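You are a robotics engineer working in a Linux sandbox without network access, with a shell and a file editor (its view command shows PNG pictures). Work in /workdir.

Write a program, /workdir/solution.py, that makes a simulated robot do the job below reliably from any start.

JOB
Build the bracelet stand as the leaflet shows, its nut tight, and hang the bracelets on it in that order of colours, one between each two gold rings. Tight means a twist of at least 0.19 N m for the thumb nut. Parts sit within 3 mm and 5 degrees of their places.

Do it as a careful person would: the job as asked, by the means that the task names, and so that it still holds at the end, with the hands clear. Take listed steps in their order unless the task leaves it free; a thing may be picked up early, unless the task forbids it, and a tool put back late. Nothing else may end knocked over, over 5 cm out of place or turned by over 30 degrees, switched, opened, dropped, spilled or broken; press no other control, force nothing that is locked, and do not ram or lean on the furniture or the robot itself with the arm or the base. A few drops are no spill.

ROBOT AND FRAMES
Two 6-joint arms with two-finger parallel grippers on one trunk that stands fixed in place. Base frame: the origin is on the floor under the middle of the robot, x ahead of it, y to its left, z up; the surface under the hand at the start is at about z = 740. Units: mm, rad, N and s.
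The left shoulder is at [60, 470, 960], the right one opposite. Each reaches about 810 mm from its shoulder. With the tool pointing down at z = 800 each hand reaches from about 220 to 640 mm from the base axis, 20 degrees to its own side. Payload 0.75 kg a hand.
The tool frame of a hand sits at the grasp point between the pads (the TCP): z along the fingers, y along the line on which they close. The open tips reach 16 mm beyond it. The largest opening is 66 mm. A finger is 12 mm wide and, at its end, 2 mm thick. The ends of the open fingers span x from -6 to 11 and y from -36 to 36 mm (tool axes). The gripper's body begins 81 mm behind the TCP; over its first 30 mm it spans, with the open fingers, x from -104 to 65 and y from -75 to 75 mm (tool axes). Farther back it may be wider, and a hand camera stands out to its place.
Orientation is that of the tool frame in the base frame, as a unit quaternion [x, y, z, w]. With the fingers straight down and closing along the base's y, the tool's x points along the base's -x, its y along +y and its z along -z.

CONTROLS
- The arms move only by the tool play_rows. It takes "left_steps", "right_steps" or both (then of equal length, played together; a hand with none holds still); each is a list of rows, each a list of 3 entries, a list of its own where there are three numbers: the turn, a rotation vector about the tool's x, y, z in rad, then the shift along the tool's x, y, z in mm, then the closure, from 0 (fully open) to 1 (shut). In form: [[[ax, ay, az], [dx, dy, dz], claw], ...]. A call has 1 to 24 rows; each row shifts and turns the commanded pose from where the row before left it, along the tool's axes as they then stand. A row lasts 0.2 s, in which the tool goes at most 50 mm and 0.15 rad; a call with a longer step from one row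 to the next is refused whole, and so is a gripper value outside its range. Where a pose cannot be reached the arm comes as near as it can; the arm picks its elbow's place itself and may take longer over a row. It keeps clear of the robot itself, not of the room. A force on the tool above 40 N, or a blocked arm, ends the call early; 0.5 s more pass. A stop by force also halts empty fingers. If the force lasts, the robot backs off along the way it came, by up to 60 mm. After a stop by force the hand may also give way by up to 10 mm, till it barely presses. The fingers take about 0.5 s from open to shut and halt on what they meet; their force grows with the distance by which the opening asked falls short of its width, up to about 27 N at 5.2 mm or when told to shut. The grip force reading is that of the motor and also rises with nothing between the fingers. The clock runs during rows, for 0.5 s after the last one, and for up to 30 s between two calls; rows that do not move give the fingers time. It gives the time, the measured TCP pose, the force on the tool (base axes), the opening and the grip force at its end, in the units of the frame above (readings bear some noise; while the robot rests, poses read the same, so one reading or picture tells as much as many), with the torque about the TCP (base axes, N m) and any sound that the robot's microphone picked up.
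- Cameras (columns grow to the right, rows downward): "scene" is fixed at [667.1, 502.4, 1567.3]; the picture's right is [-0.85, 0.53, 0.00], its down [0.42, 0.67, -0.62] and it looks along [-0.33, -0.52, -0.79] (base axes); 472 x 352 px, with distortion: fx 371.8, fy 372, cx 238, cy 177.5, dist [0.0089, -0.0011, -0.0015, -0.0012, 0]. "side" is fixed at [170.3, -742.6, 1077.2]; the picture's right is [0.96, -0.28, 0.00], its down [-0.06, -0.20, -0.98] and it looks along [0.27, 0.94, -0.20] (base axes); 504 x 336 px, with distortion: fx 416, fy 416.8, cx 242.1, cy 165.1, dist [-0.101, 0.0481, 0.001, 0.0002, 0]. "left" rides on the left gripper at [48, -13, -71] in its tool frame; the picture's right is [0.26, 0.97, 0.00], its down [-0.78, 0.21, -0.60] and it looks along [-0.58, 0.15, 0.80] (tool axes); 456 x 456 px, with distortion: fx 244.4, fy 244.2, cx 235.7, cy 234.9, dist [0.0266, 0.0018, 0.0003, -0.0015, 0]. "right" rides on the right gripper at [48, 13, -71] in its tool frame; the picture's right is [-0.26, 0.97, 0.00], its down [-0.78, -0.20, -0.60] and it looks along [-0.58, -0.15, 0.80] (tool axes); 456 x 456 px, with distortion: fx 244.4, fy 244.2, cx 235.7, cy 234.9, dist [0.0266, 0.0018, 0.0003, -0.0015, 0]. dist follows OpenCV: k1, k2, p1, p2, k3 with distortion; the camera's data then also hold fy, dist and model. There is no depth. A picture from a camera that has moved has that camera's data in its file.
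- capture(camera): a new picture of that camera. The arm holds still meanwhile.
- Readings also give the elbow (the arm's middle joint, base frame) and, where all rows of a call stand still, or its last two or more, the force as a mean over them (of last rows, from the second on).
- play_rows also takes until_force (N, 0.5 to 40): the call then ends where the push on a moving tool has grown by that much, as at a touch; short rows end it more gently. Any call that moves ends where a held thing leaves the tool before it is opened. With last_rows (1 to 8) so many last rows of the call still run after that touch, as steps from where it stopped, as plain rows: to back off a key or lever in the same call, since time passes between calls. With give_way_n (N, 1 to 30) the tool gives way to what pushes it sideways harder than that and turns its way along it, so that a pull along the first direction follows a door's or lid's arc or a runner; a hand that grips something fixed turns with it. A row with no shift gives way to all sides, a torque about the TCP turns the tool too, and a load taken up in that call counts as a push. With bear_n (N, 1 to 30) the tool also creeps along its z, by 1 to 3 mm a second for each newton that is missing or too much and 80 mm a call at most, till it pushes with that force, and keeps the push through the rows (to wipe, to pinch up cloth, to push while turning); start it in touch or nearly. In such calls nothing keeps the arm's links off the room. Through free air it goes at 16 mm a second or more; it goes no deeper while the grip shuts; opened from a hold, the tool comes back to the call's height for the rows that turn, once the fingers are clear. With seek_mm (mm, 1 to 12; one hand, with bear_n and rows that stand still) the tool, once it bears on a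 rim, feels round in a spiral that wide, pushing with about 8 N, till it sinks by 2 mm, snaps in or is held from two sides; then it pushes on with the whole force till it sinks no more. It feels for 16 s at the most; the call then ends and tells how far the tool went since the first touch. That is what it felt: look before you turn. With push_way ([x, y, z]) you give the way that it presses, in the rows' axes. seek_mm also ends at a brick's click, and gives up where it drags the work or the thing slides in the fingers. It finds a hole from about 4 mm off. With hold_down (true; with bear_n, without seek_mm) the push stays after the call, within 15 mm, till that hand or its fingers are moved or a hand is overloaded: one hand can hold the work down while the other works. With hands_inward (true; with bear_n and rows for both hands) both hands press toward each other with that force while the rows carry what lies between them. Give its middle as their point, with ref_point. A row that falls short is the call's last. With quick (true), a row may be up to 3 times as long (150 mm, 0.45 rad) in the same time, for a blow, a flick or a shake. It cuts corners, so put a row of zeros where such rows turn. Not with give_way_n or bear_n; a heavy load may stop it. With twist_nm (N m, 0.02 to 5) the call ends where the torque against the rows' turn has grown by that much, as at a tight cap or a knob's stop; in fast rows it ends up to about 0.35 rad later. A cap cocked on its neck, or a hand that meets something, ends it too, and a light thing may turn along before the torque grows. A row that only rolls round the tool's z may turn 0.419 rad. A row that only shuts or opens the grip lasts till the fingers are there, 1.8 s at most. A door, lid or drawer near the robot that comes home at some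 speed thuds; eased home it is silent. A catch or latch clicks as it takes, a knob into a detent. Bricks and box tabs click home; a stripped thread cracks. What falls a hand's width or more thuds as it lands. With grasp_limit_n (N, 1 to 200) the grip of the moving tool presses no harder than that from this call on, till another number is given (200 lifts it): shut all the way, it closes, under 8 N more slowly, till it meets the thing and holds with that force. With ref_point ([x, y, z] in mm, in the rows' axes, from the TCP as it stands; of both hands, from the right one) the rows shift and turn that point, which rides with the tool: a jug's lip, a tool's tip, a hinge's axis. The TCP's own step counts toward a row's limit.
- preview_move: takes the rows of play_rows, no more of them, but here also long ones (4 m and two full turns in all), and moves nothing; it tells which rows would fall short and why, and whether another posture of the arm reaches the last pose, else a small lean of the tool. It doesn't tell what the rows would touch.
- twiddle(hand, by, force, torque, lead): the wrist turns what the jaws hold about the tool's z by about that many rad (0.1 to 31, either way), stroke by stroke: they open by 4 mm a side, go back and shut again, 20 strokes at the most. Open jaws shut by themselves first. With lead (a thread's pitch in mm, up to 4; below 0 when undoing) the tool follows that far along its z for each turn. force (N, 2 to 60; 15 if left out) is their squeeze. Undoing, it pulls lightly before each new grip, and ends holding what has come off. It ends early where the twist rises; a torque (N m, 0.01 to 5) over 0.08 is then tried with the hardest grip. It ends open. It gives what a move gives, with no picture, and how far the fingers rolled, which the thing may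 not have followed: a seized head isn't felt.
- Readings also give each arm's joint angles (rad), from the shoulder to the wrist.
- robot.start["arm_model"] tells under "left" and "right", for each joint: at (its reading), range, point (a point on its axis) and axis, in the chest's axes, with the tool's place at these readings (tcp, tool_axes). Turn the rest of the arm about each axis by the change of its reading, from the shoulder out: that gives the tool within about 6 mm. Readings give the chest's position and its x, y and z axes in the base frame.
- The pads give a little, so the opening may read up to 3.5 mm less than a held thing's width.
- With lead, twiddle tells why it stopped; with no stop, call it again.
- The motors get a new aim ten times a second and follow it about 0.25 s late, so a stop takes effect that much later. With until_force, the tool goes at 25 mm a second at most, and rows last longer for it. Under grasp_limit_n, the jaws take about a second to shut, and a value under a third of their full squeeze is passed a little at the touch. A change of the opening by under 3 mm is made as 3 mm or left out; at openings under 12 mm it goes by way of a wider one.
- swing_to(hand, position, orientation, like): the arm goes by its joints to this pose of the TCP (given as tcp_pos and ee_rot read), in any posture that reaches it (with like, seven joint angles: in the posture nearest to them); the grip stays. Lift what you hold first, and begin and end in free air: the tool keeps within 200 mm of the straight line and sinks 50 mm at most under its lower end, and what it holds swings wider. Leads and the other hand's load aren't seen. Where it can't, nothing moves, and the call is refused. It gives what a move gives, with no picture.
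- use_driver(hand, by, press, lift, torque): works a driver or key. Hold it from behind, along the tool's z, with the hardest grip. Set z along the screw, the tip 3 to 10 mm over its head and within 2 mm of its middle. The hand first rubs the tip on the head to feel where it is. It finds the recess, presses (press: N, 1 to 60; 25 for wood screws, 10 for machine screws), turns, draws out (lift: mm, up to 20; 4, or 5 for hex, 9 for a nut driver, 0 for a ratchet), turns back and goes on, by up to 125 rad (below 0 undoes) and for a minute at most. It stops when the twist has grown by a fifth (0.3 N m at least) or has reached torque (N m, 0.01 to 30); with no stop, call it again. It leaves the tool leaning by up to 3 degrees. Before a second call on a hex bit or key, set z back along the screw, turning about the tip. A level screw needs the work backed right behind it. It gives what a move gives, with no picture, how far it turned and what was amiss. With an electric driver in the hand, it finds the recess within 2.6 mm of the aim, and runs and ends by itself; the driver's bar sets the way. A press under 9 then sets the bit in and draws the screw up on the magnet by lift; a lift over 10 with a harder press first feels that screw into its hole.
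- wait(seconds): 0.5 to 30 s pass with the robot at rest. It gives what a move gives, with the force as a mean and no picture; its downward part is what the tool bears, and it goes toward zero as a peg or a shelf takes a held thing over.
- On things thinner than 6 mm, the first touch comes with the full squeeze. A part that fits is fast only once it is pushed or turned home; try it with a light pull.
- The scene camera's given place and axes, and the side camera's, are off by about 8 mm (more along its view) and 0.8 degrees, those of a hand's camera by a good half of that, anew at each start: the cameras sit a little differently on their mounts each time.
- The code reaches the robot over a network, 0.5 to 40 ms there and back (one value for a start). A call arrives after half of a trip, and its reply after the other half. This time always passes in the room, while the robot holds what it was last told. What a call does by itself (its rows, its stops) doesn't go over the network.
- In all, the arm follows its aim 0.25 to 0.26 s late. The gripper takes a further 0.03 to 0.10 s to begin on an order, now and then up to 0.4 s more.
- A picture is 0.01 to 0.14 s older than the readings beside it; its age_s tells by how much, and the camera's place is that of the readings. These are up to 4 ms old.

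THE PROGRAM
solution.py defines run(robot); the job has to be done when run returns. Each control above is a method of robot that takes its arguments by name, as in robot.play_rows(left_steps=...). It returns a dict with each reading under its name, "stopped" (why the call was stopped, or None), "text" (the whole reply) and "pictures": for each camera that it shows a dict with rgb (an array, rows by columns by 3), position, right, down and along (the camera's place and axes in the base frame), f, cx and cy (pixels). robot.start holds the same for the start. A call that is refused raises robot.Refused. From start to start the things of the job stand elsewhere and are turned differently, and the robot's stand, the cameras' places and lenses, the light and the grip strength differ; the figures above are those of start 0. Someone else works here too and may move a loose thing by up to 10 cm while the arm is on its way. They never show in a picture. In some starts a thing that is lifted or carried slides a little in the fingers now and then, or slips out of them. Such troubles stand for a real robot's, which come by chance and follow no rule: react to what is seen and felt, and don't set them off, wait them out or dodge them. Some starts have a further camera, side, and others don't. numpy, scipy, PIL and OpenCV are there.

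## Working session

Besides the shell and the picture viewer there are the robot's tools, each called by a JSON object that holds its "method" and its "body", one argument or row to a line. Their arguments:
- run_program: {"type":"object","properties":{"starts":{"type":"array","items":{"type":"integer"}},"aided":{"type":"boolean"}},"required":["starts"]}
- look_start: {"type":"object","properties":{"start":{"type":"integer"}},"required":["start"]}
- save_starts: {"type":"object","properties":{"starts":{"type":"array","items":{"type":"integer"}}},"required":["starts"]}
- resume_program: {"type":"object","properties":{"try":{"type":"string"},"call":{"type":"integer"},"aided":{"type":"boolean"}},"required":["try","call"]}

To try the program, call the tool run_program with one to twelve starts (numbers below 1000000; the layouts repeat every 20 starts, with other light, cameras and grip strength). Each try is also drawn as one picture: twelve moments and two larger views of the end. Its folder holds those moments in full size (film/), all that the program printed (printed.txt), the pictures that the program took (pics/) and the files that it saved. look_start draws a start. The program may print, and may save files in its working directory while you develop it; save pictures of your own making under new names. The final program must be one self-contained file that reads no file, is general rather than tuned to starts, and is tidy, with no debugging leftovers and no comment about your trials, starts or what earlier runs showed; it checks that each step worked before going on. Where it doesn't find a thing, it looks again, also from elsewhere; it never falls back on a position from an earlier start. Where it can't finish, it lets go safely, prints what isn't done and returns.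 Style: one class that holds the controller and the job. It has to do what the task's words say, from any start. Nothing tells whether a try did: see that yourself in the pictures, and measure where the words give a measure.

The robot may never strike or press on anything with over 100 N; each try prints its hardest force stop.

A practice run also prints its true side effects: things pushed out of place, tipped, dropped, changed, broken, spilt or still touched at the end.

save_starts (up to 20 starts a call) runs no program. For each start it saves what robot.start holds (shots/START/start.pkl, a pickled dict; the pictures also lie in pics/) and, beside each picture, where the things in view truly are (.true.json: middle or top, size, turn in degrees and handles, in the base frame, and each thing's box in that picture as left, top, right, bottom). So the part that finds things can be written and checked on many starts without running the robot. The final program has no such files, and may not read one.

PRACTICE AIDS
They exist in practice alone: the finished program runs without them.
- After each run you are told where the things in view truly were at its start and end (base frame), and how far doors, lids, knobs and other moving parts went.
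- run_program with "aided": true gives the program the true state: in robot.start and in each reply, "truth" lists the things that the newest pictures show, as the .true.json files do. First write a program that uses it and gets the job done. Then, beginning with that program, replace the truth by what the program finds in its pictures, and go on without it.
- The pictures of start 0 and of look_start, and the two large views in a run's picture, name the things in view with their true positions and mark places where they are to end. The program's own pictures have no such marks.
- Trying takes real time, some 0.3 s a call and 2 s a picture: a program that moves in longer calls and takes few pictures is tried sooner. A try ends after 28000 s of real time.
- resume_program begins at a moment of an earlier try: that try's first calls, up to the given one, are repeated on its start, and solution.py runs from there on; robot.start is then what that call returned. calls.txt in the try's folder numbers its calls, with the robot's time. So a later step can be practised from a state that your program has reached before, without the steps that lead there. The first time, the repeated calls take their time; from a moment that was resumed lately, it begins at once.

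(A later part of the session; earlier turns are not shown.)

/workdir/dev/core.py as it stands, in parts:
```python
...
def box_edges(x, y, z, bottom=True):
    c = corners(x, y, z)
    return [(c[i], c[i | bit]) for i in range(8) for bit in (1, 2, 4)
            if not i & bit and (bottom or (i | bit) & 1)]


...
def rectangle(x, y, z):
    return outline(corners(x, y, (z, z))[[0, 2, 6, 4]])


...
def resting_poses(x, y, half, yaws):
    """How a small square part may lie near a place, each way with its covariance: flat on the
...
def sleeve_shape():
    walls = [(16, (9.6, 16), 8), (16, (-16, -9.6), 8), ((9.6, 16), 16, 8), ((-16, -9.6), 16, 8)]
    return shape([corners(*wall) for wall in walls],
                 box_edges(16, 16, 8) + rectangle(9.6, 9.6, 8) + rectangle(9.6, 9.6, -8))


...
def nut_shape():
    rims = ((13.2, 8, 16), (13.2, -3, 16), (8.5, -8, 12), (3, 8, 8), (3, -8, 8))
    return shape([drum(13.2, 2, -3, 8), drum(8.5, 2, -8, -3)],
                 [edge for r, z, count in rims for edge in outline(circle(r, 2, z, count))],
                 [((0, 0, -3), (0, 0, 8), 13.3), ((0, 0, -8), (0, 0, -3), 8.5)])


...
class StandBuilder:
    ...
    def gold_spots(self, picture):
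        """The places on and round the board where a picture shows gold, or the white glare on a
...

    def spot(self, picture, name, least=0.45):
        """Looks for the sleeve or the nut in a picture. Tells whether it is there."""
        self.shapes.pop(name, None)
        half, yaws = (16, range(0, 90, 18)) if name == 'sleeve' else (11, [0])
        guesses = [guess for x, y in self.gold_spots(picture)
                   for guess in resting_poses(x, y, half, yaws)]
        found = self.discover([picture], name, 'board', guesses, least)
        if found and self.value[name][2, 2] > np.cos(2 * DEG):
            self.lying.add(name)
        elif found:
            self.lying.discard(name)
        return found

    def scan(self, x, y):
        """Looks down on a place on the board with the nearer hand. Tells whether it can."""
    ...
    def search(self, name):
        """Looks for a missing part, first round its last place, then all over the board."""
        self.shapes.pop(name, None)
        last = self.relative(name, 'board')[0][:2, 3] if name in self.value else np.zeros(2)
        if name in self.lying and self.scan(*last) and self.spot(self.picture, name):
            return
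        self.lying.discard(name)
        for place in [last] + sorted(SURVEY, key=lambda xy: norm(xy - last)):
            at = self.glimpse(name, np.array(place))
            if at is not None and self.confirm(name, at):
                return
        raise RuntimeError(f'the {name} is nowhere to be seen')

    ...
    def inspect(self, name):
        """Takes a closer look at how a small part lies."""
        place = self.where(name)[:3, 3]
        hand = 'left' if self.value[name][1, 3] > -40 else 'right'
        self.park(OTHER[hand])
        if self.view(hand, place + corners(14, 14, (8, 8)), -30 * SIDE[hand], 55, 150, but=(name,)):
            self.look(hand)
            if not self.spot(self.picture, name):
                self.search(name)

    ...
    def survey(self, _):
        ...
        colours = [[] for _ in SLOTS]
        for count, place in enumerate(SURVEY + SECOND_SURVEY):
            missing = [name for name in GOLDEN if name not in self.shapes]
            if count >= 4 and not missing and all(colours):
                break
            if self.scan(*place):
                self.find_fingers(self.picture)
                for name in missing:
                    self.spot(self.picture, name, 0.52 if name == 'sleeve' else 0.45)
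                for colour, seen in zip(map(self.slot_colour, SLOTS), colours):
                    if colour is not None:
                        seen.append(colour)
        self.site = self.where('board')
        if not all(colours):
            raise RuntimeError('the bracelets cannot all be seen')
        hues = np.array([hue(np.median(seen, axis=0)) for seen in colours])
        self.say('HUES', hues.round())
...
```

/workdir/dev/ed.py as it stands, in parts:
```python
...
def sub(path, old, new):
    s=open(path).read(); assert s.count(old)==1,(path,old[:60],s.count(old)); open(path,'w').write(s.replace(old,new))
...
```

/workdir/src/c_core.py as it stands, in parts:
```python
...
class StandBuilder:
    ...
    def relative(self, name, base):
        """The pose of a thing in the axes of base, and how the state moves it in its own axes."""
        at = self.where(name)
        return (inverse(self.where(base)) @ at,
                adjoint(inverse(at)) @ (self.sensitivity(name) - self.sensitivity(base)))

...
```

```bash
cd /workdir && cp -r src v/src_065 && python - <<'EOF'
exec(open('dev/ed.py').read())
sub(A,"""                 box_edges(16, 16, 8) + rectangle(9.6, 9.6, 8) + rectangle(9.6, 9.6, -8))""",
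"""                 box_edges(15.6, 15.6, 7.8) + rectangle(9.6, 9.6, 7.8) + rectangle(9.6, 9.6, -7.8))""")
sub(A,"""    rims = ((13.2, 8, 16), (13.2, -3, 16), (8.5, -8, 12), (3, 8, 8), (3, -8, 8))""",
"""    rims = ((13.4, 8, 16), (13.4, -3, 16), (8.2, -8, 12), (3, 8, 8), (3, -8, 8))""")
sub(A,"""[((0, 0, -3), (0, 0, 8), 13.3), ((0, 0, -8), (0, 0, -3), 8.5)])""","""[((0, 0, -3), (0, 0, 8), 13.5), ((0, 0, -8), (0, 0, -3), 8.2)])""")
sub(D,'''    def spot(self, picture, name, least=0.45):
        """Looks for the sleeve or the nut in a picture. Tells whether it is there."""
        self.shapes.pop(name, None)
        half, yaws = (16, range(0, 90, 18)) if name == 'sleeve' else (11, [0])
        guesses = [guess for x, y in self.gold_spots(picture)
                   for guess in resting_poses(x, y, half, yaws)]
''','''    def last_place(self, name):
        """Where over the board a part was last seen; its middle if the part never was."""
        return self.relative(name, 'board')[0][:2, 3] if name in self.value else np.zeros(2)

    def spot(self, picture, name, reach=np.inf, least=0.45):
        """Looks in a picture for the sleeve or the nut, within a reach of its last place. Tells
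        whether it is there."""
        self.shapes.pop(name, None)
        half, yaws = (16, range(0, 90, 18)) if name == 'sleeve' else (11, [0])
        spots = [xy for xy in self.gold_spots(picture) if norm(xy - self.last_place(name)) < reach]
        guesses = [guess for x, y in spots for guess in resting_poses(x, y, half, yaws)]
''')
sub(D,'''        last = self.relative(name, 'board')[0][:2, 3] if name in self.value else np.zeros(2)
        if name in self.lying and self.scan(*last) and self.spot(self.picture, name):
''','''        last = self.last_place(name)
        if name in self.lying and self.scan(*last) and self.spot(self.picture, name, reach=130):
''')
sub(D,'''            if not self.spot(self.picture, name):
''','''            if not self.spot(self.picture, name, reach=40):
''')
sub(D,"self.spot(self.picture, name, 0.52 if name == 'sleeve' else 0.45)","self.spot(self.picture, name, least=0.52 if name == 'sleeve' else 0.45)")
EOF
grep -n "spot(" src/*; cat src/c_core.py
```

```text
src/d_find.py:76:    def spot(self, picture, name, reach=np.inf, least=0.45):
src/d_find.py:190:        if name in self.lying and self.scan(*last) and self.spot(self.picture, name, reach=130):
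src/d_find.py:214:            if not self.spot(self.picture, name, reach=40):
src/d_find.py:249:                    self.spot(self.picture, name, least=0.52 if name == 'sleeve' else 0.45)


# ---------------------------------------------------------------- the controller and the job

TIGHT = 0.19  # N m
TOLERANCE = 3, 5  # mm, degrees

# How far each joint rests from its aim (mrad): a steady part and its growth with the weight's
# torque, then the play that friction leaves to either side, and its growth. They are refined on the
# way.
JOINT_LAG = np.array([(0, 0, 2.2, 0), (-9, 2.2, 2.9, 1.4), (-1, 0, 3, 1.0),
                      (0, 0, 2.2, 0), (1, 0, 2.7, 0), (0, 0, 2, 0)]) / 1000
JOINT_LEVERS = np.array([600, 600, 450, 100, 200, 80])
EASY_WRIST = np.array([0, 0.6, 0])
DETOUR = 20  # what it takes from the merit of a hold if the part has to be taken anew

# Covariances of the joints' errors: fixed, for each N m of weight, changing, and after a push.
ZERO = np.diag(np.array([1.5, 1.5, 1.5, 3, 2.5, 2.5]) * DEG) ** 2
SAG = np.diag(np.array([0.01, 0.2, 0.3, 1, 1, 1]) * DEG) ** 2
SWAY = np.diag([1.2e-3, 1.2e-3, 1.5e-3, 2.5e-3, 2.5e-3, 2.5e-3]) ** 2
STRAIN = np.diag([2e-3, 2e-3, 3e-3, 8e-3, 8e-3, 6e-3]) ** 2

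# Covariances of how parts sit or shift.
FOOT_PLAY = spread((1.5, 1.5, 0.01), (0.01, 0.01, 1))
POST_PLAY = spread((0.4, 0.4, 0.3), (1, 1, 2))
RACKED = spread((1.5, 1, 1), (3, 8, 2))
IN_FINGERS = spread((1, 0.2, 1), (0.5, 1.5, 0.5))
FLAT = np.diag([1, 1, 0.01, 0.01, 0.01, 1])

# The middle of the table's area that both arms reach, round which the board is looked for.
WITHIN_REACH = pose((480, 0, 740 - TABLE))

# Places on the board to look at: first those that cover it, then others in between.
SURVEY = ((-10, 200), (-10, -200), (120, 200), (120, -200), (-140, 190), (-140, -190), (130, 0),
          (-100, -1))
SECOND_SURVEY = ((60, 300), (60, -300), (-80, 310), (-80, -310), (60, 90), (60, -90), (170, 110),
                 (170, -110), (170, 300), (170, -300), (-170, 60))


def lost(name, how='is not where it should be'):
    """The error for a thing that is not where it should be, and has to be looked for."""
    error = RuntimeError(f'the {name} {how}')
    error.missing = name
    return error


class StandBuilder:
    """Holds the controller and the job. Whatever does not go as planned raises a RuntimeError."""

    def __init__(self, robot):
        self.robot, self.reading = robot, robot.start
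        self.random = np.random.default_rng(1)
        self.value, self.parent, self.slot, self.shapes = {}, {}, {}, {}
        self.covariance = np.zeros((0, 0))
        self.aim, self.opening, self.lag, self.lag_doubt = {}, {}, {}, {}
        self.touching = dict.fromkeys(HANDS, False)
        self.seats, self.lying, self.done, self.troubles = {}, set(), [], []
        self.site, self.picture = WITHIN_REACH, None
        pictures = robot.start['pictures']
        for hand in HANDS:
            self.aim[hand], self.opening[hand] = self.read_pose(hand), WIDEST
            self.lag[hand] = JOINT_LAG.copy()
            self.lag_doubt[hand] = np.diag([3e-3, 5e-4, 1e-3, 3e-4] * 6) ** 2
            for error, covariance in ((' zero', ZERO), (' sag', SAG), (' sway', SWAY)):
                self.add(hand + error, np.zeros(6), covariance)
            mount = inverse(self.read_pose(hand)) @ camera_pose(pictures[hand])
            self.add(hand + ' camera', mount, spread((4, 4, 7), (0.2, 0.2, 0.35)), hand)
        self.add('scene camera', camera_pose(pictures['scene']), spread((8, 8, 14), 0.8))

    # ------------------------------------------------------------ where things are
    # One Kalman filter holds the errors of both arms' joints, the cameras' mounts and the pose of
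    # every part, each in the axes of what carries it.

    def add(self, name, value, covariance, parent=None, thing=None):
        """Starts the estimate of a pose, or of six joint errors, afresh."""
        if name not in self.slot:
            self.slot[name] = slice(len(self.covariance), len(self.covariance) + 6)
            self.covariance = np.pad(self.covariance, (0, 6))
        slot = self.slot[name]
        self.covariance[slot], self.covariance[:, slot] = 0, 0
        self.covariance[slot, slot] = covariance
        self.value[name], self.parent[name] = value, parent
        if thing:
            self.shapes[name] = thing

    def memory(self):
        """A copy of the estimate, to go back to."""
        parts = self.value, self.parent, self.slot, self.shapes, self.covariance
        return [part.copy() for part in parts]

    def recall(self, memory):
        parts = [part.copy() for part in memory]
        self.value, self.parent, self.slot, self.shapes, self.covariance = parts

    def read_pose(self, hand):
        return pose(self.reading[hand + '_tcp_pos'],
                    Rotation.from_quat(self.reading[hand + '_ee_rot']).as_matrix())

    def read_joints(self, hand):
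        return np.delete(self.reading[hand + '_joint angles'], 2) * JOINT_SIGNS[hand]

    def width(self, hand):
        return self.reading[hand + '_gripper_width']

    def joint_error(self, hand, q):
        return (self.value[hand + ' zero'] + self.value[hand + ' sway']
                + self.value[hand + ' sag'] * weight_torques(hand, q))

    def joints(self, hand):
        """The true joint angles, as far as they are known."""
        q = self.read_joints(hand)
        return q + self.joint_error(hand, q)

    def where(self, name):
        """The pose of a hand, a camera or a part in the base frame."""
        if name is None:
            return np.eye(4)
        if name in HANDS:
            return chain(name, self.joints(name))[0]
        return self.where(self.parent[name]) @ self.value[name]

    def sensitivity(self, name):
        """How the state moves a thing, as twists in the base frame."""
        if name in self.parent:
            twists = self.sensitivity(self.parent[name])
            twists[:, self.slot[name]] += adjoint(self.where(name))
            return twists
        twists = np.zeros((6, len(self.covariance)))
        if name in HANDS:
            q = self.joints(name)
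            each = screws(name, q)
            twists[:, self.slot[name + ' zero']] = twists[:, self.slot[name + ' sway']] = each
            twists[:, self.slot[name + ' sag']] = each * weight_torques(name, q)
        return twists

    def relative(self, name, base):
        """The pose of a thing in the axes of base, and how the state moves it in its own axes."""
        at = self.where(name)
        return (inverse(self.where(base)) @ at,
                adjoint(inverse(at)) @ (self.sensitivity(name) - self.sensitivity(base)))

    def attach(self, name, parent):
        """From now on the thing moves with the parent."""
        step = np.eye(len(self.covariance))
        self.value[name], step[self.slot[name]] = self.relative(name, parent)
        self.covariance, self.parent[name] = step @ self.covariance @ step.T, parent
        self.lying.discard(name)

    def loosen(self, name, covariance):
        self.covariance[self.slot[name], self.slot[name]] += covariance

    def fade(self, name, kept, rest, play):
        """Lets a thing stray round its rest, within its play."""
        slot, value = self.slot[name], self.value[name]
        if rest is None:
            self.value[name] = value * kept
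        else:
            self.value[name] = rest @ motion(between(rest, value) * kept)
        self.covariance[slot] *= kept
        self.covariance[:, slot] *= kept
        self.loosen(name, play * (1 - kept ** 2))

    def update(self, rows, information, gradient):
        """The filter's update by a measured pose, given in information form."""
        shared = self.covariance @ rows.T
        gain = shared @ np.linalg.inv(np.eye(6) + information @ rows @ shared)
        self.covariance -= gain @ information @ shared.T
        self.covariance = (self.covariance + self.covariance.T) / 2
        change = gain @ gradient
        for name, slot in self.slot.items():
            value, step = self.value[name], change[slot]
            self.value[name] = value + step if value.ndim == 1 else value @ motion(step)

    def held(self, hand):
        return [name for name in self.shapes if self.parent[name] == hand]

    def arm(self, hand, q=None, opening=None):
        """The shapes of an arm with their poses: two fingers, the palm, the forearm."""
        tool, axes, points = chain(hand, self.joints(hand) if q is None else q)
        half = (self.width(hand) if opening is None else opening) / 2
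        forearm = pose(points[2], np.c_[np.cross(axes[2], axes[3]), axes[2], axes[3]])
        return [(FINGERS[sign], tool @ pose((0, sign * half, 0))) for sign in (1, -1)] + [
            (PALMS[hand], tool), (LINK, forearm)]

    # ------------------------------------------------------------ seeing

    def screen(self, name, camera, margin=0.3):
        """The solids that may hide a thing from a camera, grown a little where they are others."""
        placed = [(thing, self.where(other), -0.35 if other == name else margin)
                  for other, thing in self.shapes.items()]
        for hand in HANDS:
            count, grown = (2, 0.7) if hand == self.parent[camera] else (4, 2.)
            placed += [(thing, at, grown) for thing, at in self.arm(hand)[:count]]
        return gather(placed)

    def visible_contour(self, picture, name, at):
        """The contour points of a thing that the picture shows, if its pose in the camera is at."""
        thing, solids = self.shapes[name], self.screen(name, picture['camera'])
        camera = self.where(picture['camera'])
        for spacing in (5, 2.5):
            points, tangents, line = contour(picture, thing, inverse(at)[:3, 3], spacing)
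            keep = np.flatnonzero(in_view(picture, apply(at, points)))
            keep = keep[~hidden(camera[:3, 3], apply(camera @ at, points[keep]), solids)]
            if len(keep) > 50:
                break
        return points[keep], tangents[keep], line[keep]

    def fit(self, picture, name, slack, searches=1):
        """Fits a thing to a picture, allowing for it to have moved by the slack."""
        own = self.value[name]
        prior, rows = self.relative(name, picture['camera'])
        points, tangents, line = self.visible_contour(picture, name, prior)
        if len(points) < 15:
            return None
        covariance = rows @ self.covariance @ rows.T + slack + spread(0.5, 0.1)
        fits = [fine_fit(picture, prior, prior, covariance, points, tangents, line)]
        for search in range(searches):
            if search and fits[0].share > 0.55:
                break
            some = self.random.permutation(len(points))[:250]
            start = rough_fit(picture, prior, covariance, points[some], tangents[some], self.random)
            self.value[name] = own @ inverse(prior) @ start
            seen = self.visible_contour(picture, name, start)
            self.value[name] = own
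            if len(seen[0]) >= 15:
                fits.append(fine_fit(picture, start, prior, covariance, *seen))
        most = max(fit.points for fit in fits)
        return max(fits, key=lambda fit: (fit.count - 0.3 * fit.points) / most - 0.012 * fit.strain)

    def track(self, picture, name, slack=0, least=0.42):
        """Corrects the estimate by what a picture shows of a thing. Tells whether it is there,
        or None where the picture shows too little."""
        fit = self.fit(picture, name, slack, searches=3)
        self.note_fit(picture, name, fit)
        if fit and fit.share > least:
            self.take_in(picture, name, fit, slack)
            return True
        return False if fit and fit.points * (0.52 - fit.share) > 10 else None

    def take_in(self, picture, name, fit, slack=0):
        """Updates the estimate by a fit. If the fit surprises, the thing has moved by its slack.
        If that does not explain it either, it counts for less."""
        rows = self.relative(name, picture['camera'])[1]
        covariance = rows @ self.covariance @ rows.T
        noise = np.linalg.inv(fit.information + np.linalg.inv(spread(100, 100)))
        error, noise = noise @ fit.gradient, noise + fit.lasting

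        def misfit(doubt):
            return error @ np.linalg.solve(doubt, error)

        def surprise(doubt):
            return misfit(doubt) + np.linalg.slogdet(doubt)[1]

        fit.surprise = misfit(noise + covariance)
        if surprise(noise + covariance) - surprise(noise + covariance + slack) > 12:
            self.loosen(name, slack)
            covariance = covariance + slack
        fit.surprise2 = misfit(noise + covariance)
        while misfit(noise + covariance) > 20:
            noise = noise * 2
        information = np.linalg.inv(noise)
        self.update(rows, information, information @ error)

    def find_fingers(self, picture):
        """Learns from the fingers' edges how the camera sits on its hand, unless that is known by
        now. It is least certain along the camera's view."""
        hand, fits = self.parent[picture['camera']], []
        prior, rows = self.relative(hand, picture['camera'])
        covariance = rows @ self.covariance @ rows.T
        if covariance[:3, :3].max() < 0.5:
            return
        thing = SimpleNamespace(rods=[], beads=[], edges=np.concatenate(
            [FINGERS[sign].edges + (0, sign * self.width(hand) / 2, 0) for sign in (1, -1)]))
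        for depth in range(-24, 25, 6):
            guess = raised(prior, depth)
            points, tangents, line = contour(picture, thing, inverse(guess)[:3, 3], 6)
            keep = in_view(picture, apply(guess, points), 20)
            points, tangents, line = points[keep], tangents[keep], line[keep]
            start = rough_fit(picture, guess, covariance, points, tangents, self.random)
            fits.append(fine_fit(picture, start, prior, covariance, points, tangents, line))
        fit = max(fits, key=lambda fit: fit.share)
        self.note_fit(picture, 'fingers', fit)
        self.say('FINGERS', hand, round(fit.share, 2), (fit.pose - prior)[:3, 3])
        if fit.share > 0.6:
            self.update(rows, fit.information / 2, fit.gradient / 2)

    def capture(self, camera):
        picture = self.robot.capture(camera=camera)['pictures'][camera]
        return dict(picture, camera=camera + ' camera')

    def leeway(self, name, shift):
        """The covariance of a part's having moved by about shift, in the ways open to it."""
        if self.parent[name] in HANDS:
            lever = adjoint(inverse(self.value[name]) @ pose(PINCH))
            return lever @ IN_FINGERS @ lever.T * shift ** 2
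        return spread(shift, shift * 80 / SHAPES[name].size) * (FLAT if name in self.lying else 1)
< truncated lines 301-302 >
...elf, hand, *names, slack=1.):
        """Takes a picture and tracks the board, what stands of the stand, and the parts named,
        which may have moved by about slack (mm). Tells for each whether it was found.

        If one is missing, it tries again in another order, and allows for more."""
        self.picture, before, tries = self.capture(hand), self.memory(), []
        for order, more in ((1, 0), (-1, 1), (1, 2), (-1, 6)):
            self.recall(before)
            for arm in HANDS:
                self.loosen(arm + ' sway', STRAIN * more)
            slacks = {'board': 0, 'foot': FOOT_PLAY * (1 + more), **dict.fromkeys(self.seats, 0),
                      **{name: self.leeway(name, slack + more) for name in names}}
            found = {name: self.track(self.picture, name, slacks[name], 0.42 + more / 60)
                     for name in list(slacks)[::order]}
            tries.append((sum(map(bool, found.values())), found, self.memory()))
            if False not in found.values():
                break
        _, found, best = max(tries, key=itemgetter(0))
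        self.recall(best)
        for name in ('board', 'foot'):
            if found[name] is False and self.track(self.capture('scene'), name) is False:
                raise lost(name)
        for name in set(names) & set(self.held(hand)):
            slid = norm((self.value[name] - before[0][name])[:3, 3]) > 3
            if found[name] is False or slid and name == 'bar':
                found[name] = self.refit(name) or found[name]
        return found

    # ------------------------------------------------------------ moving

    def play(self, hand, rows, **options):
        """Plays rows, keeps count of the arm's aim, and checks that all went well."""
        before = self.read_joints(hand)
        try:
            self.reading = self.robot.play_rows(**{hand + '_steps': rows}, **options)
        except self.robot.Refused as refusal:
            raise RuntimeError(str(refusal)) from refusal
        kept = 0.95 * np.exp(-norm(self.read_joints(hand) - before) / 0.5)
        self.fade(hand + ' sway', kept, None, SWAY)
        self.loosen(hand + ' zero', SWAY * (1 - kept ** 2) * 0.02)
        for name, seat in self.seats.items():
            self.fade(name, 0.8, *seat)
        for rotation, shift, _ in rows:
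            self.aim[hand] = self.aim[hand] @ motion(shift + rotation)
        stopped = self.reading['stopped']
        if stopped:
            self.aim[hand] = self.read_pose(hand)
        elif 'out of reach' in self.reading['text'] or 'leant on' in self.reading['text']:
            q, stopped = self.read_joints(hand), 'the arm could not follow'
            self.aim[hand] = chain(hand, q - self.lag_at(hand, q, 0))[0]
        self.check_grips()
        if stopped:
            raise RuntimeError(stopped)

    def check_grips(self):
        """Notices a part that has slipped out of the fingers."""
        for hand in HANDS:
            for name in self.held(hand):
                if self.width(hand) < 3:
                    self.attach(name, 'board')
                    raise lost(name, 'has slipped out of the fingers')

    def shake_up(self, hand):
        """Allows for the joints' giving way under a push."""
        self.loosen(hand + ' sway', STRAIN)

    def lag_terms(self, hand, q, way):
        torque = weight_torques(hand, q)
        return np.c_[np.ones(6), torque, -way, -way * abs(torque)]

    def lag_at(self, hand, q, way):
        """How far the joints rest from their aims after turning one way (1) or the other (-1)."""
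        return (self.lag_terms(hand, q, way * np.ones(6)) * self.lag[hand]).sum(1)

    def follow(self, hand, path, free=True, **options):
        """Leads an arm along a path of true joint angles, aiming past the joints' sag and play.

        After a move in free air, it learns from where the arm came to rest."""
        q = start = self.read_joints(hand)
        aimed, way = joint_angles(hand, self.aim[hand]), np.zeros(6)
        if aimed is not None:
            steady, back = self.lag_at(hand, q, 0), self.lag_at(hand, q, -1)
            way = np.clip((steady + aimed - q) / (back - steady), -1, 1)
        rows, closure, aim = [], 1 - self.opening[hand] / WIDEST, self.aim[hand]
        for true in path:
            last, q = q, true - self.joint_error(hand, true)
            way = np.clip(way + (q - last) / 0.0015, -1, 1)
            goal = chain(hand, q - self.lag_at(hand, q, way))[0]
            step = between(aim, goal)
            for left in range(int(max(norm(step[:3]) / 48, norm(step[3:]) / 0.145)) + 1, 0, -1):
                step = between(aim, goal) / left
                rows.append([step[3:].round(4).tolist(), step[:3].round(1).tolist(), closure])
                aim = aim @ motion(rows[-1][1] + rows[-1][0])
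        rows += [[[0, 0, 0], [0, 0, 0], closure]] * 2
        for first in range(0, len(rows), 24):
            self.play(hand, rows[first:first + 24], **options)
        error = self.read_joints(hand) - q
        if free and abs(error).max() < 0.06:
            self.learn_lag(hand, q, way, error, norm(q - start))
        if self.touching[hand] or not free:
            self.shake_up(hand)
        self.touching[hand] = not free

    def learn_lag(self, hand, q, way, error, distance):
        """Refines the lag of each joint that has turned far enough to take up its play.

        The tool's aim scatters a little, which turns the joints of a straight arm a lot."""
        doubt, slid = self.lag_doubt[hand], abs(way) == 1
        doubt[::4, ::4] += np.eye(6) * (0.003 ** 2 * min(distance, 1) + 0.0004 ** 2)
        rows = block_diag(*self.lag_terms(hand, q, way))[slid]
        levers = np.linalg.solve(screws(hand, q), adjoint(chain(hand, q)[0]))[slid]
        noise = levers @ spread(0.6, 0.25) @ levers.T + np.eye(len(rows)) * 0.002 ** 2
        gain = doubt @ rows.T @ np.linalg.inv(rows @ doubt @ rows.T + noise)
        self.lag[hand] += (gain @ error[slid]).reshape(6, 4)
        doubt -= gain @ rows @ doubt

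    @staticmethod
    def eased(steps):
        """Shares of a way that start and end gently, none more than 1 / steps from the last."""
        count = int(np.ceil(steps * 1.3)) + 1
        speed = np.minimum(np.sin(np.pi * (np.arange(count) + 0.5) / count), 0.6)
        return np.cumsum(speed) / speed.sum()

    def trace(self, hand, tools, **options):
        """Moves the tool through poses that lie close together, one to a row."""
        path = [self.joints(hand)]
        for start, goal in zip([self.where(hand)] + tools, tools):
            parts = int(abs(reaching(hand, goal) - path[-1]).max() / 0.3) + 1
            path += [reaching(hand, start @ motion(between(start, goal) * (k + 1) / parts))
                     for k in range(parts)]
        if abs(np.diff(path, axis=0)).max() > 1:
            raise RuntimeError('a joint is at its limit')
        self.follow(hand, path[1:], **options)

    def move(self, hand, *goals, step=10., **options):
        """Moves the tool on straight lines through poses."""
        tools = []
        for start, goal in zip((self.where(hand),) + goals, goals):
            way = between(start, goal)
            tools += [start @ motion(way * share)
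                      for share in self.eased(max(norm(way[:3]), 250 * norm(way[3:])) / step)]
        self.trace(hand, tools, **options)

    def set_opening(self, hand, opening):
        self.opening[hand] = min(opening, WIDEST)
        self.play(hand, [[[0, 0, 0], [0, 0, 0], 1 - self.opening[hand] / WIDEST]] * 3)

    def obstacles(self, hand, but=(), postures=(None,)):
        """The solids that an arm and its load have to keep clear of, with the other arm as it
        stands or in the given postures. The leaflets are behind the board and every loose part."""
        other = OTHER[hand]
        placed = [(thing, self.where(name), 0) for name, thing in self.shapes.items()
                  if self.parent[name] not in HANDS and name not in but]
        for q in postures:
            parts = self.arm(other, q)
            placed += [(thing, at, 3) for thing, at in parts]
            placed += [(self.shapes[name], parts[2][1] @ self.value[name], 0)
                       for name in self.held(other) if name not in but]
        depths = [self.value[name][0, 3] for name in self.shapes if self.parent[name] == 'board']
        placed.append((LEAFLETS, self.site @ pose((max(depths + [170]) + 25, 0, 0)), 0))
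        return gather(placed + [(SURROUNDINGS, self.site, 0), (TRUNK, np.eye(4), 0)])

    def gaps(self, hand, q, solids, opening=None):
        """How far each finger, the palm and the forearm keep from the solids, at the angles q."""
        return np.array([gap(apply(at, thing.points), solids)
                         for thing, at in self.arm(hand, q, opening)])

    def room(self, hand, q, solids, wary=False):
        """How far an arm at the joint angles q and its load keep from the solids. If wary, the load
        also has to keep low and well over the table, in case it slips."""
        rooms = list(self.gaps(hand, q, solids))
        for name in self.held(hand):
            at = chain(hand, q)[0] @ self.value[name]
            rooms.append(gap(apply(at, self.shapes[name].points), solids))
            if wary:
                x, _, z = apply(inverse(self.site), at[:3, 3])
                rooms += [x + 150, 350 - z]
        return min(rooms)

    def route(self, nodes, room, margin):
        """The shortest way in joint space from the first posture to the second, by way of others,
        on which the function room stays above the margin. Near its ends it may be tighter."""
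        rooms = [room(q) for q in nodes[:2]]
        lengths = norm((np.array(nodes)[:, None] - nodes) * JOINT_LEVERS, axis=2)
        costs, checked = lengths + 60, set()

        def clear(a, b):
            for share in self.random.permutation(np.linspace(0, 1, int(lengths[a, b] / 18) + 2)):
                ends = [rooms[k] - 2 + 0.1 * lengths[a, b] * far
                        for k, far in ((a, share), (b, 1 - share)) if k < 2]
                if room(nodes[a] + share * (nodes[b] - nodes[a])) < min([margin] + ends):
                    return False
            return True

        while True:
            previous = dijkstra(costs, indices=1, return_predecessors=True)[1]
            if previous[0] < 0:
                return None
            legs = [(0, previous[0])]
            while legs[-1][1] != 1:
                legs.append((legs[-1][1], previous[legs[-1][1]]))
            blocked = next((leg for leg in legs if leg not in checked and not clear(*leg)), None)
            if blocked is None:
                return [nodes[a] + share * (nodes[b] - nodes[a]) for a, b in legs
                        for share in self.eased(lengths[a, b] / 38)]
            checked.update(legs[:legs.index(blocked)])
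            costs[blocked] = costs[blocked[::-1]] = np.inf

    def travel(self, hand, goal):
        """Takes the tool to a pose through free air, round what is in the way."""
        solids, ends, side = self.obstacles(hand), (self.where(hand), goal), SIDE[hand]
        nodes = [self.joints(hand), reaching(hand, goal)]
        stops = [raised(behind(end, back), up) for end in ends
                 for back, up in ((50, 0), (0, 50), (70, 70), (160, 40), (60, 160), (160, 160))]
        stops += [pose((x, y * side, z), tool_axes(-20 * side, 35)) for x, y, z in
                  ((330, 330, 1080), (350, 160, 1090), (480, 280, 1080), (300, 200, 950))]
        stops += [self.site @ pose((-50, 230 * side, z), tool_axes(-yaw * side, pitch))
                  for z, yaw, pitch in ((170, 20, 35), (270, 20, 70), (270, 60, 60))]
        for margin, wary in ((16, True), (14, True), (14, False), (10, False), (6, False)):
            room = partial(self.room, hand, solids=solids, wary=wary)
            postures = (joint_angles(hand, stop) for stop in stops)
            nodes += [q for q in postures if q is not None and self.room(hand, q, solids) > margin]
            path = self.route(nodes[:2] + [q for q in nodes[2:] if room(q) > margin], room, margin)
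            if path:
                self.follow(hand, path)
                return
            stops = [end @ motion(self.random.normal(size=6) * (size, size, size, .2, .2, .2))
                     for end in ends for size in np.linspace(20, 120, 20)]
        raise RuntimeError('there is no free way')

    def park(self, hand):
        rest = pose((300, 340 * SIDE[hand], 1060), tool_axes(-20 * SIDE[hand], 25))
        if norm(between(self.where(hand), rest)) > 20:
            self.travel(hand, rest)

    def viewpoint(self, hand, target, heading, dip, distance, but=(), others=()):
        """A free tool pose from which the hand's camera sees the target points, if there is one.

        The line of sight should run toward heading and down by dip, in degrees. The other hand may
        go on to the poses others, of which the first is the one to be watched."""
        other, mount = OTHER[hand], self.value[hand + ' camera']
        postures = [joint_angles(other, tool) for tool in others] + [self.joints(other)]
        solids = self.obstacles(hand, postures=postures)
        screen = [(thing, self.where(name), -1.) for name, thing in self.shapes.items()
                  if name not in but]
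        screen += [(thing, at, 0) for thing, at in self.arm(other, postures[0])[2:]]
        picture, centre = self.robot.start['pictures'][hand], np.mean(target, axis=0)
        options = product((0, -12, 12, -25, 25, -45, 45), (0, 10, -10, 22), (1, 1.2, 1.45, 1.8),
                          (8, 16, 24, 46, 58), (0, -20, 20))
        for dh, dd, far, off, sideways in sorted(options, key=lambda o: (
                abs(o[0]) + abs(o[1]) + 50 * o[2] + abs(o[4]) / 2 + abs(o[3] - 16) / 8)):
            sight = tool_axes(heading + dh, 90 - dip - dd)
            axes = sight @ turn(-sideways * DEG, 0, 0) @ turn(0, off * DEG, 0)
            eye = centre - sight[:, 2] * distance * far
            tool = pose(eye - axes @ mount[:3, 3], axes)
            q = joint_angles(hand, tool)
            if q is None or q[4] < 0.25 or spare_angle(q) < 0.04 or stretch(hand, tool) > 596 \
                    or not in_view(picture, apply(inverse(tool @ mount), target), 15).all():
                continue
            fingers = [(thing, at, 4) for thing, at in self.arm(hand, q)[:2]]
            blocked = hidden(eye, target, gather(screen + fingers)).any()
            if not blocked and self.room(hand, q, solids) > 18:
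                return tool
        return None

    def view(self, hand, *sight, **options):
        """Takes a hand to a viewpoint. Tells whether there is one."""
        if not self.held(hand) and self.opening[hand] < WIDEST:
            self.set_opening(hand, WIDEST)
        tool = self.viewpoint(hand, *sight, **options)
        if tool is not None:
            self.travel(hand, tool)
        return tool is not None
```

```bash
cd /workdir && python dev/final.py && wc solution.py && awk 'length>100' solution.py | wc -l && grep -n "say\|dbg\|mark(\|note_fit\|open(\|surprise2\|pickle" solution.py; tail -20 solution.py; cp solution.py v/final_066.py; rm -rf v/src_066; cp -r src v/src_066
```

```text
unused {'_', 'run', '__init__'}
undefined {'trouble', 'StandBuilder', 'refusal'}
no such attribute set()
2249 lines
  2248  13770 111237 solution.py
0
1683:        After several mishaps, chance has a say, so that other holds get their turn."""
        """Does the job in the leaflet's order."""
        steps = [(self.survey, 'board', 'finding the parts'),
                 (self.mount, 'post', 'putting the post into the foot'),
                 (self.mount, 'sleeve', 'sliding the sleeve down the post'),
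                 (self.mount, 'bar', 'setting the bar on the post'),
                 (self.tighten, 'nut', 'screwing the nut tight'),
                 *[(self.hang, name, f'hanging the {name} bracelet') for name in BAYS],
                 (self.check, 'foot', 'looking the stand over')]
        try:
            for step, name, _ in steps[len(self.done):]:
                self.persist(step, name)
                self.done.append(name)
        except RuntimeError as trouble:
            left = ', '.join(words for _, _, words in steps[len(self.done):])
            print(f'Stopped: {trouble}. Not done: {left}.')
        self.let_go()


def run(robot):
    StandBuilder(robot).work()
```

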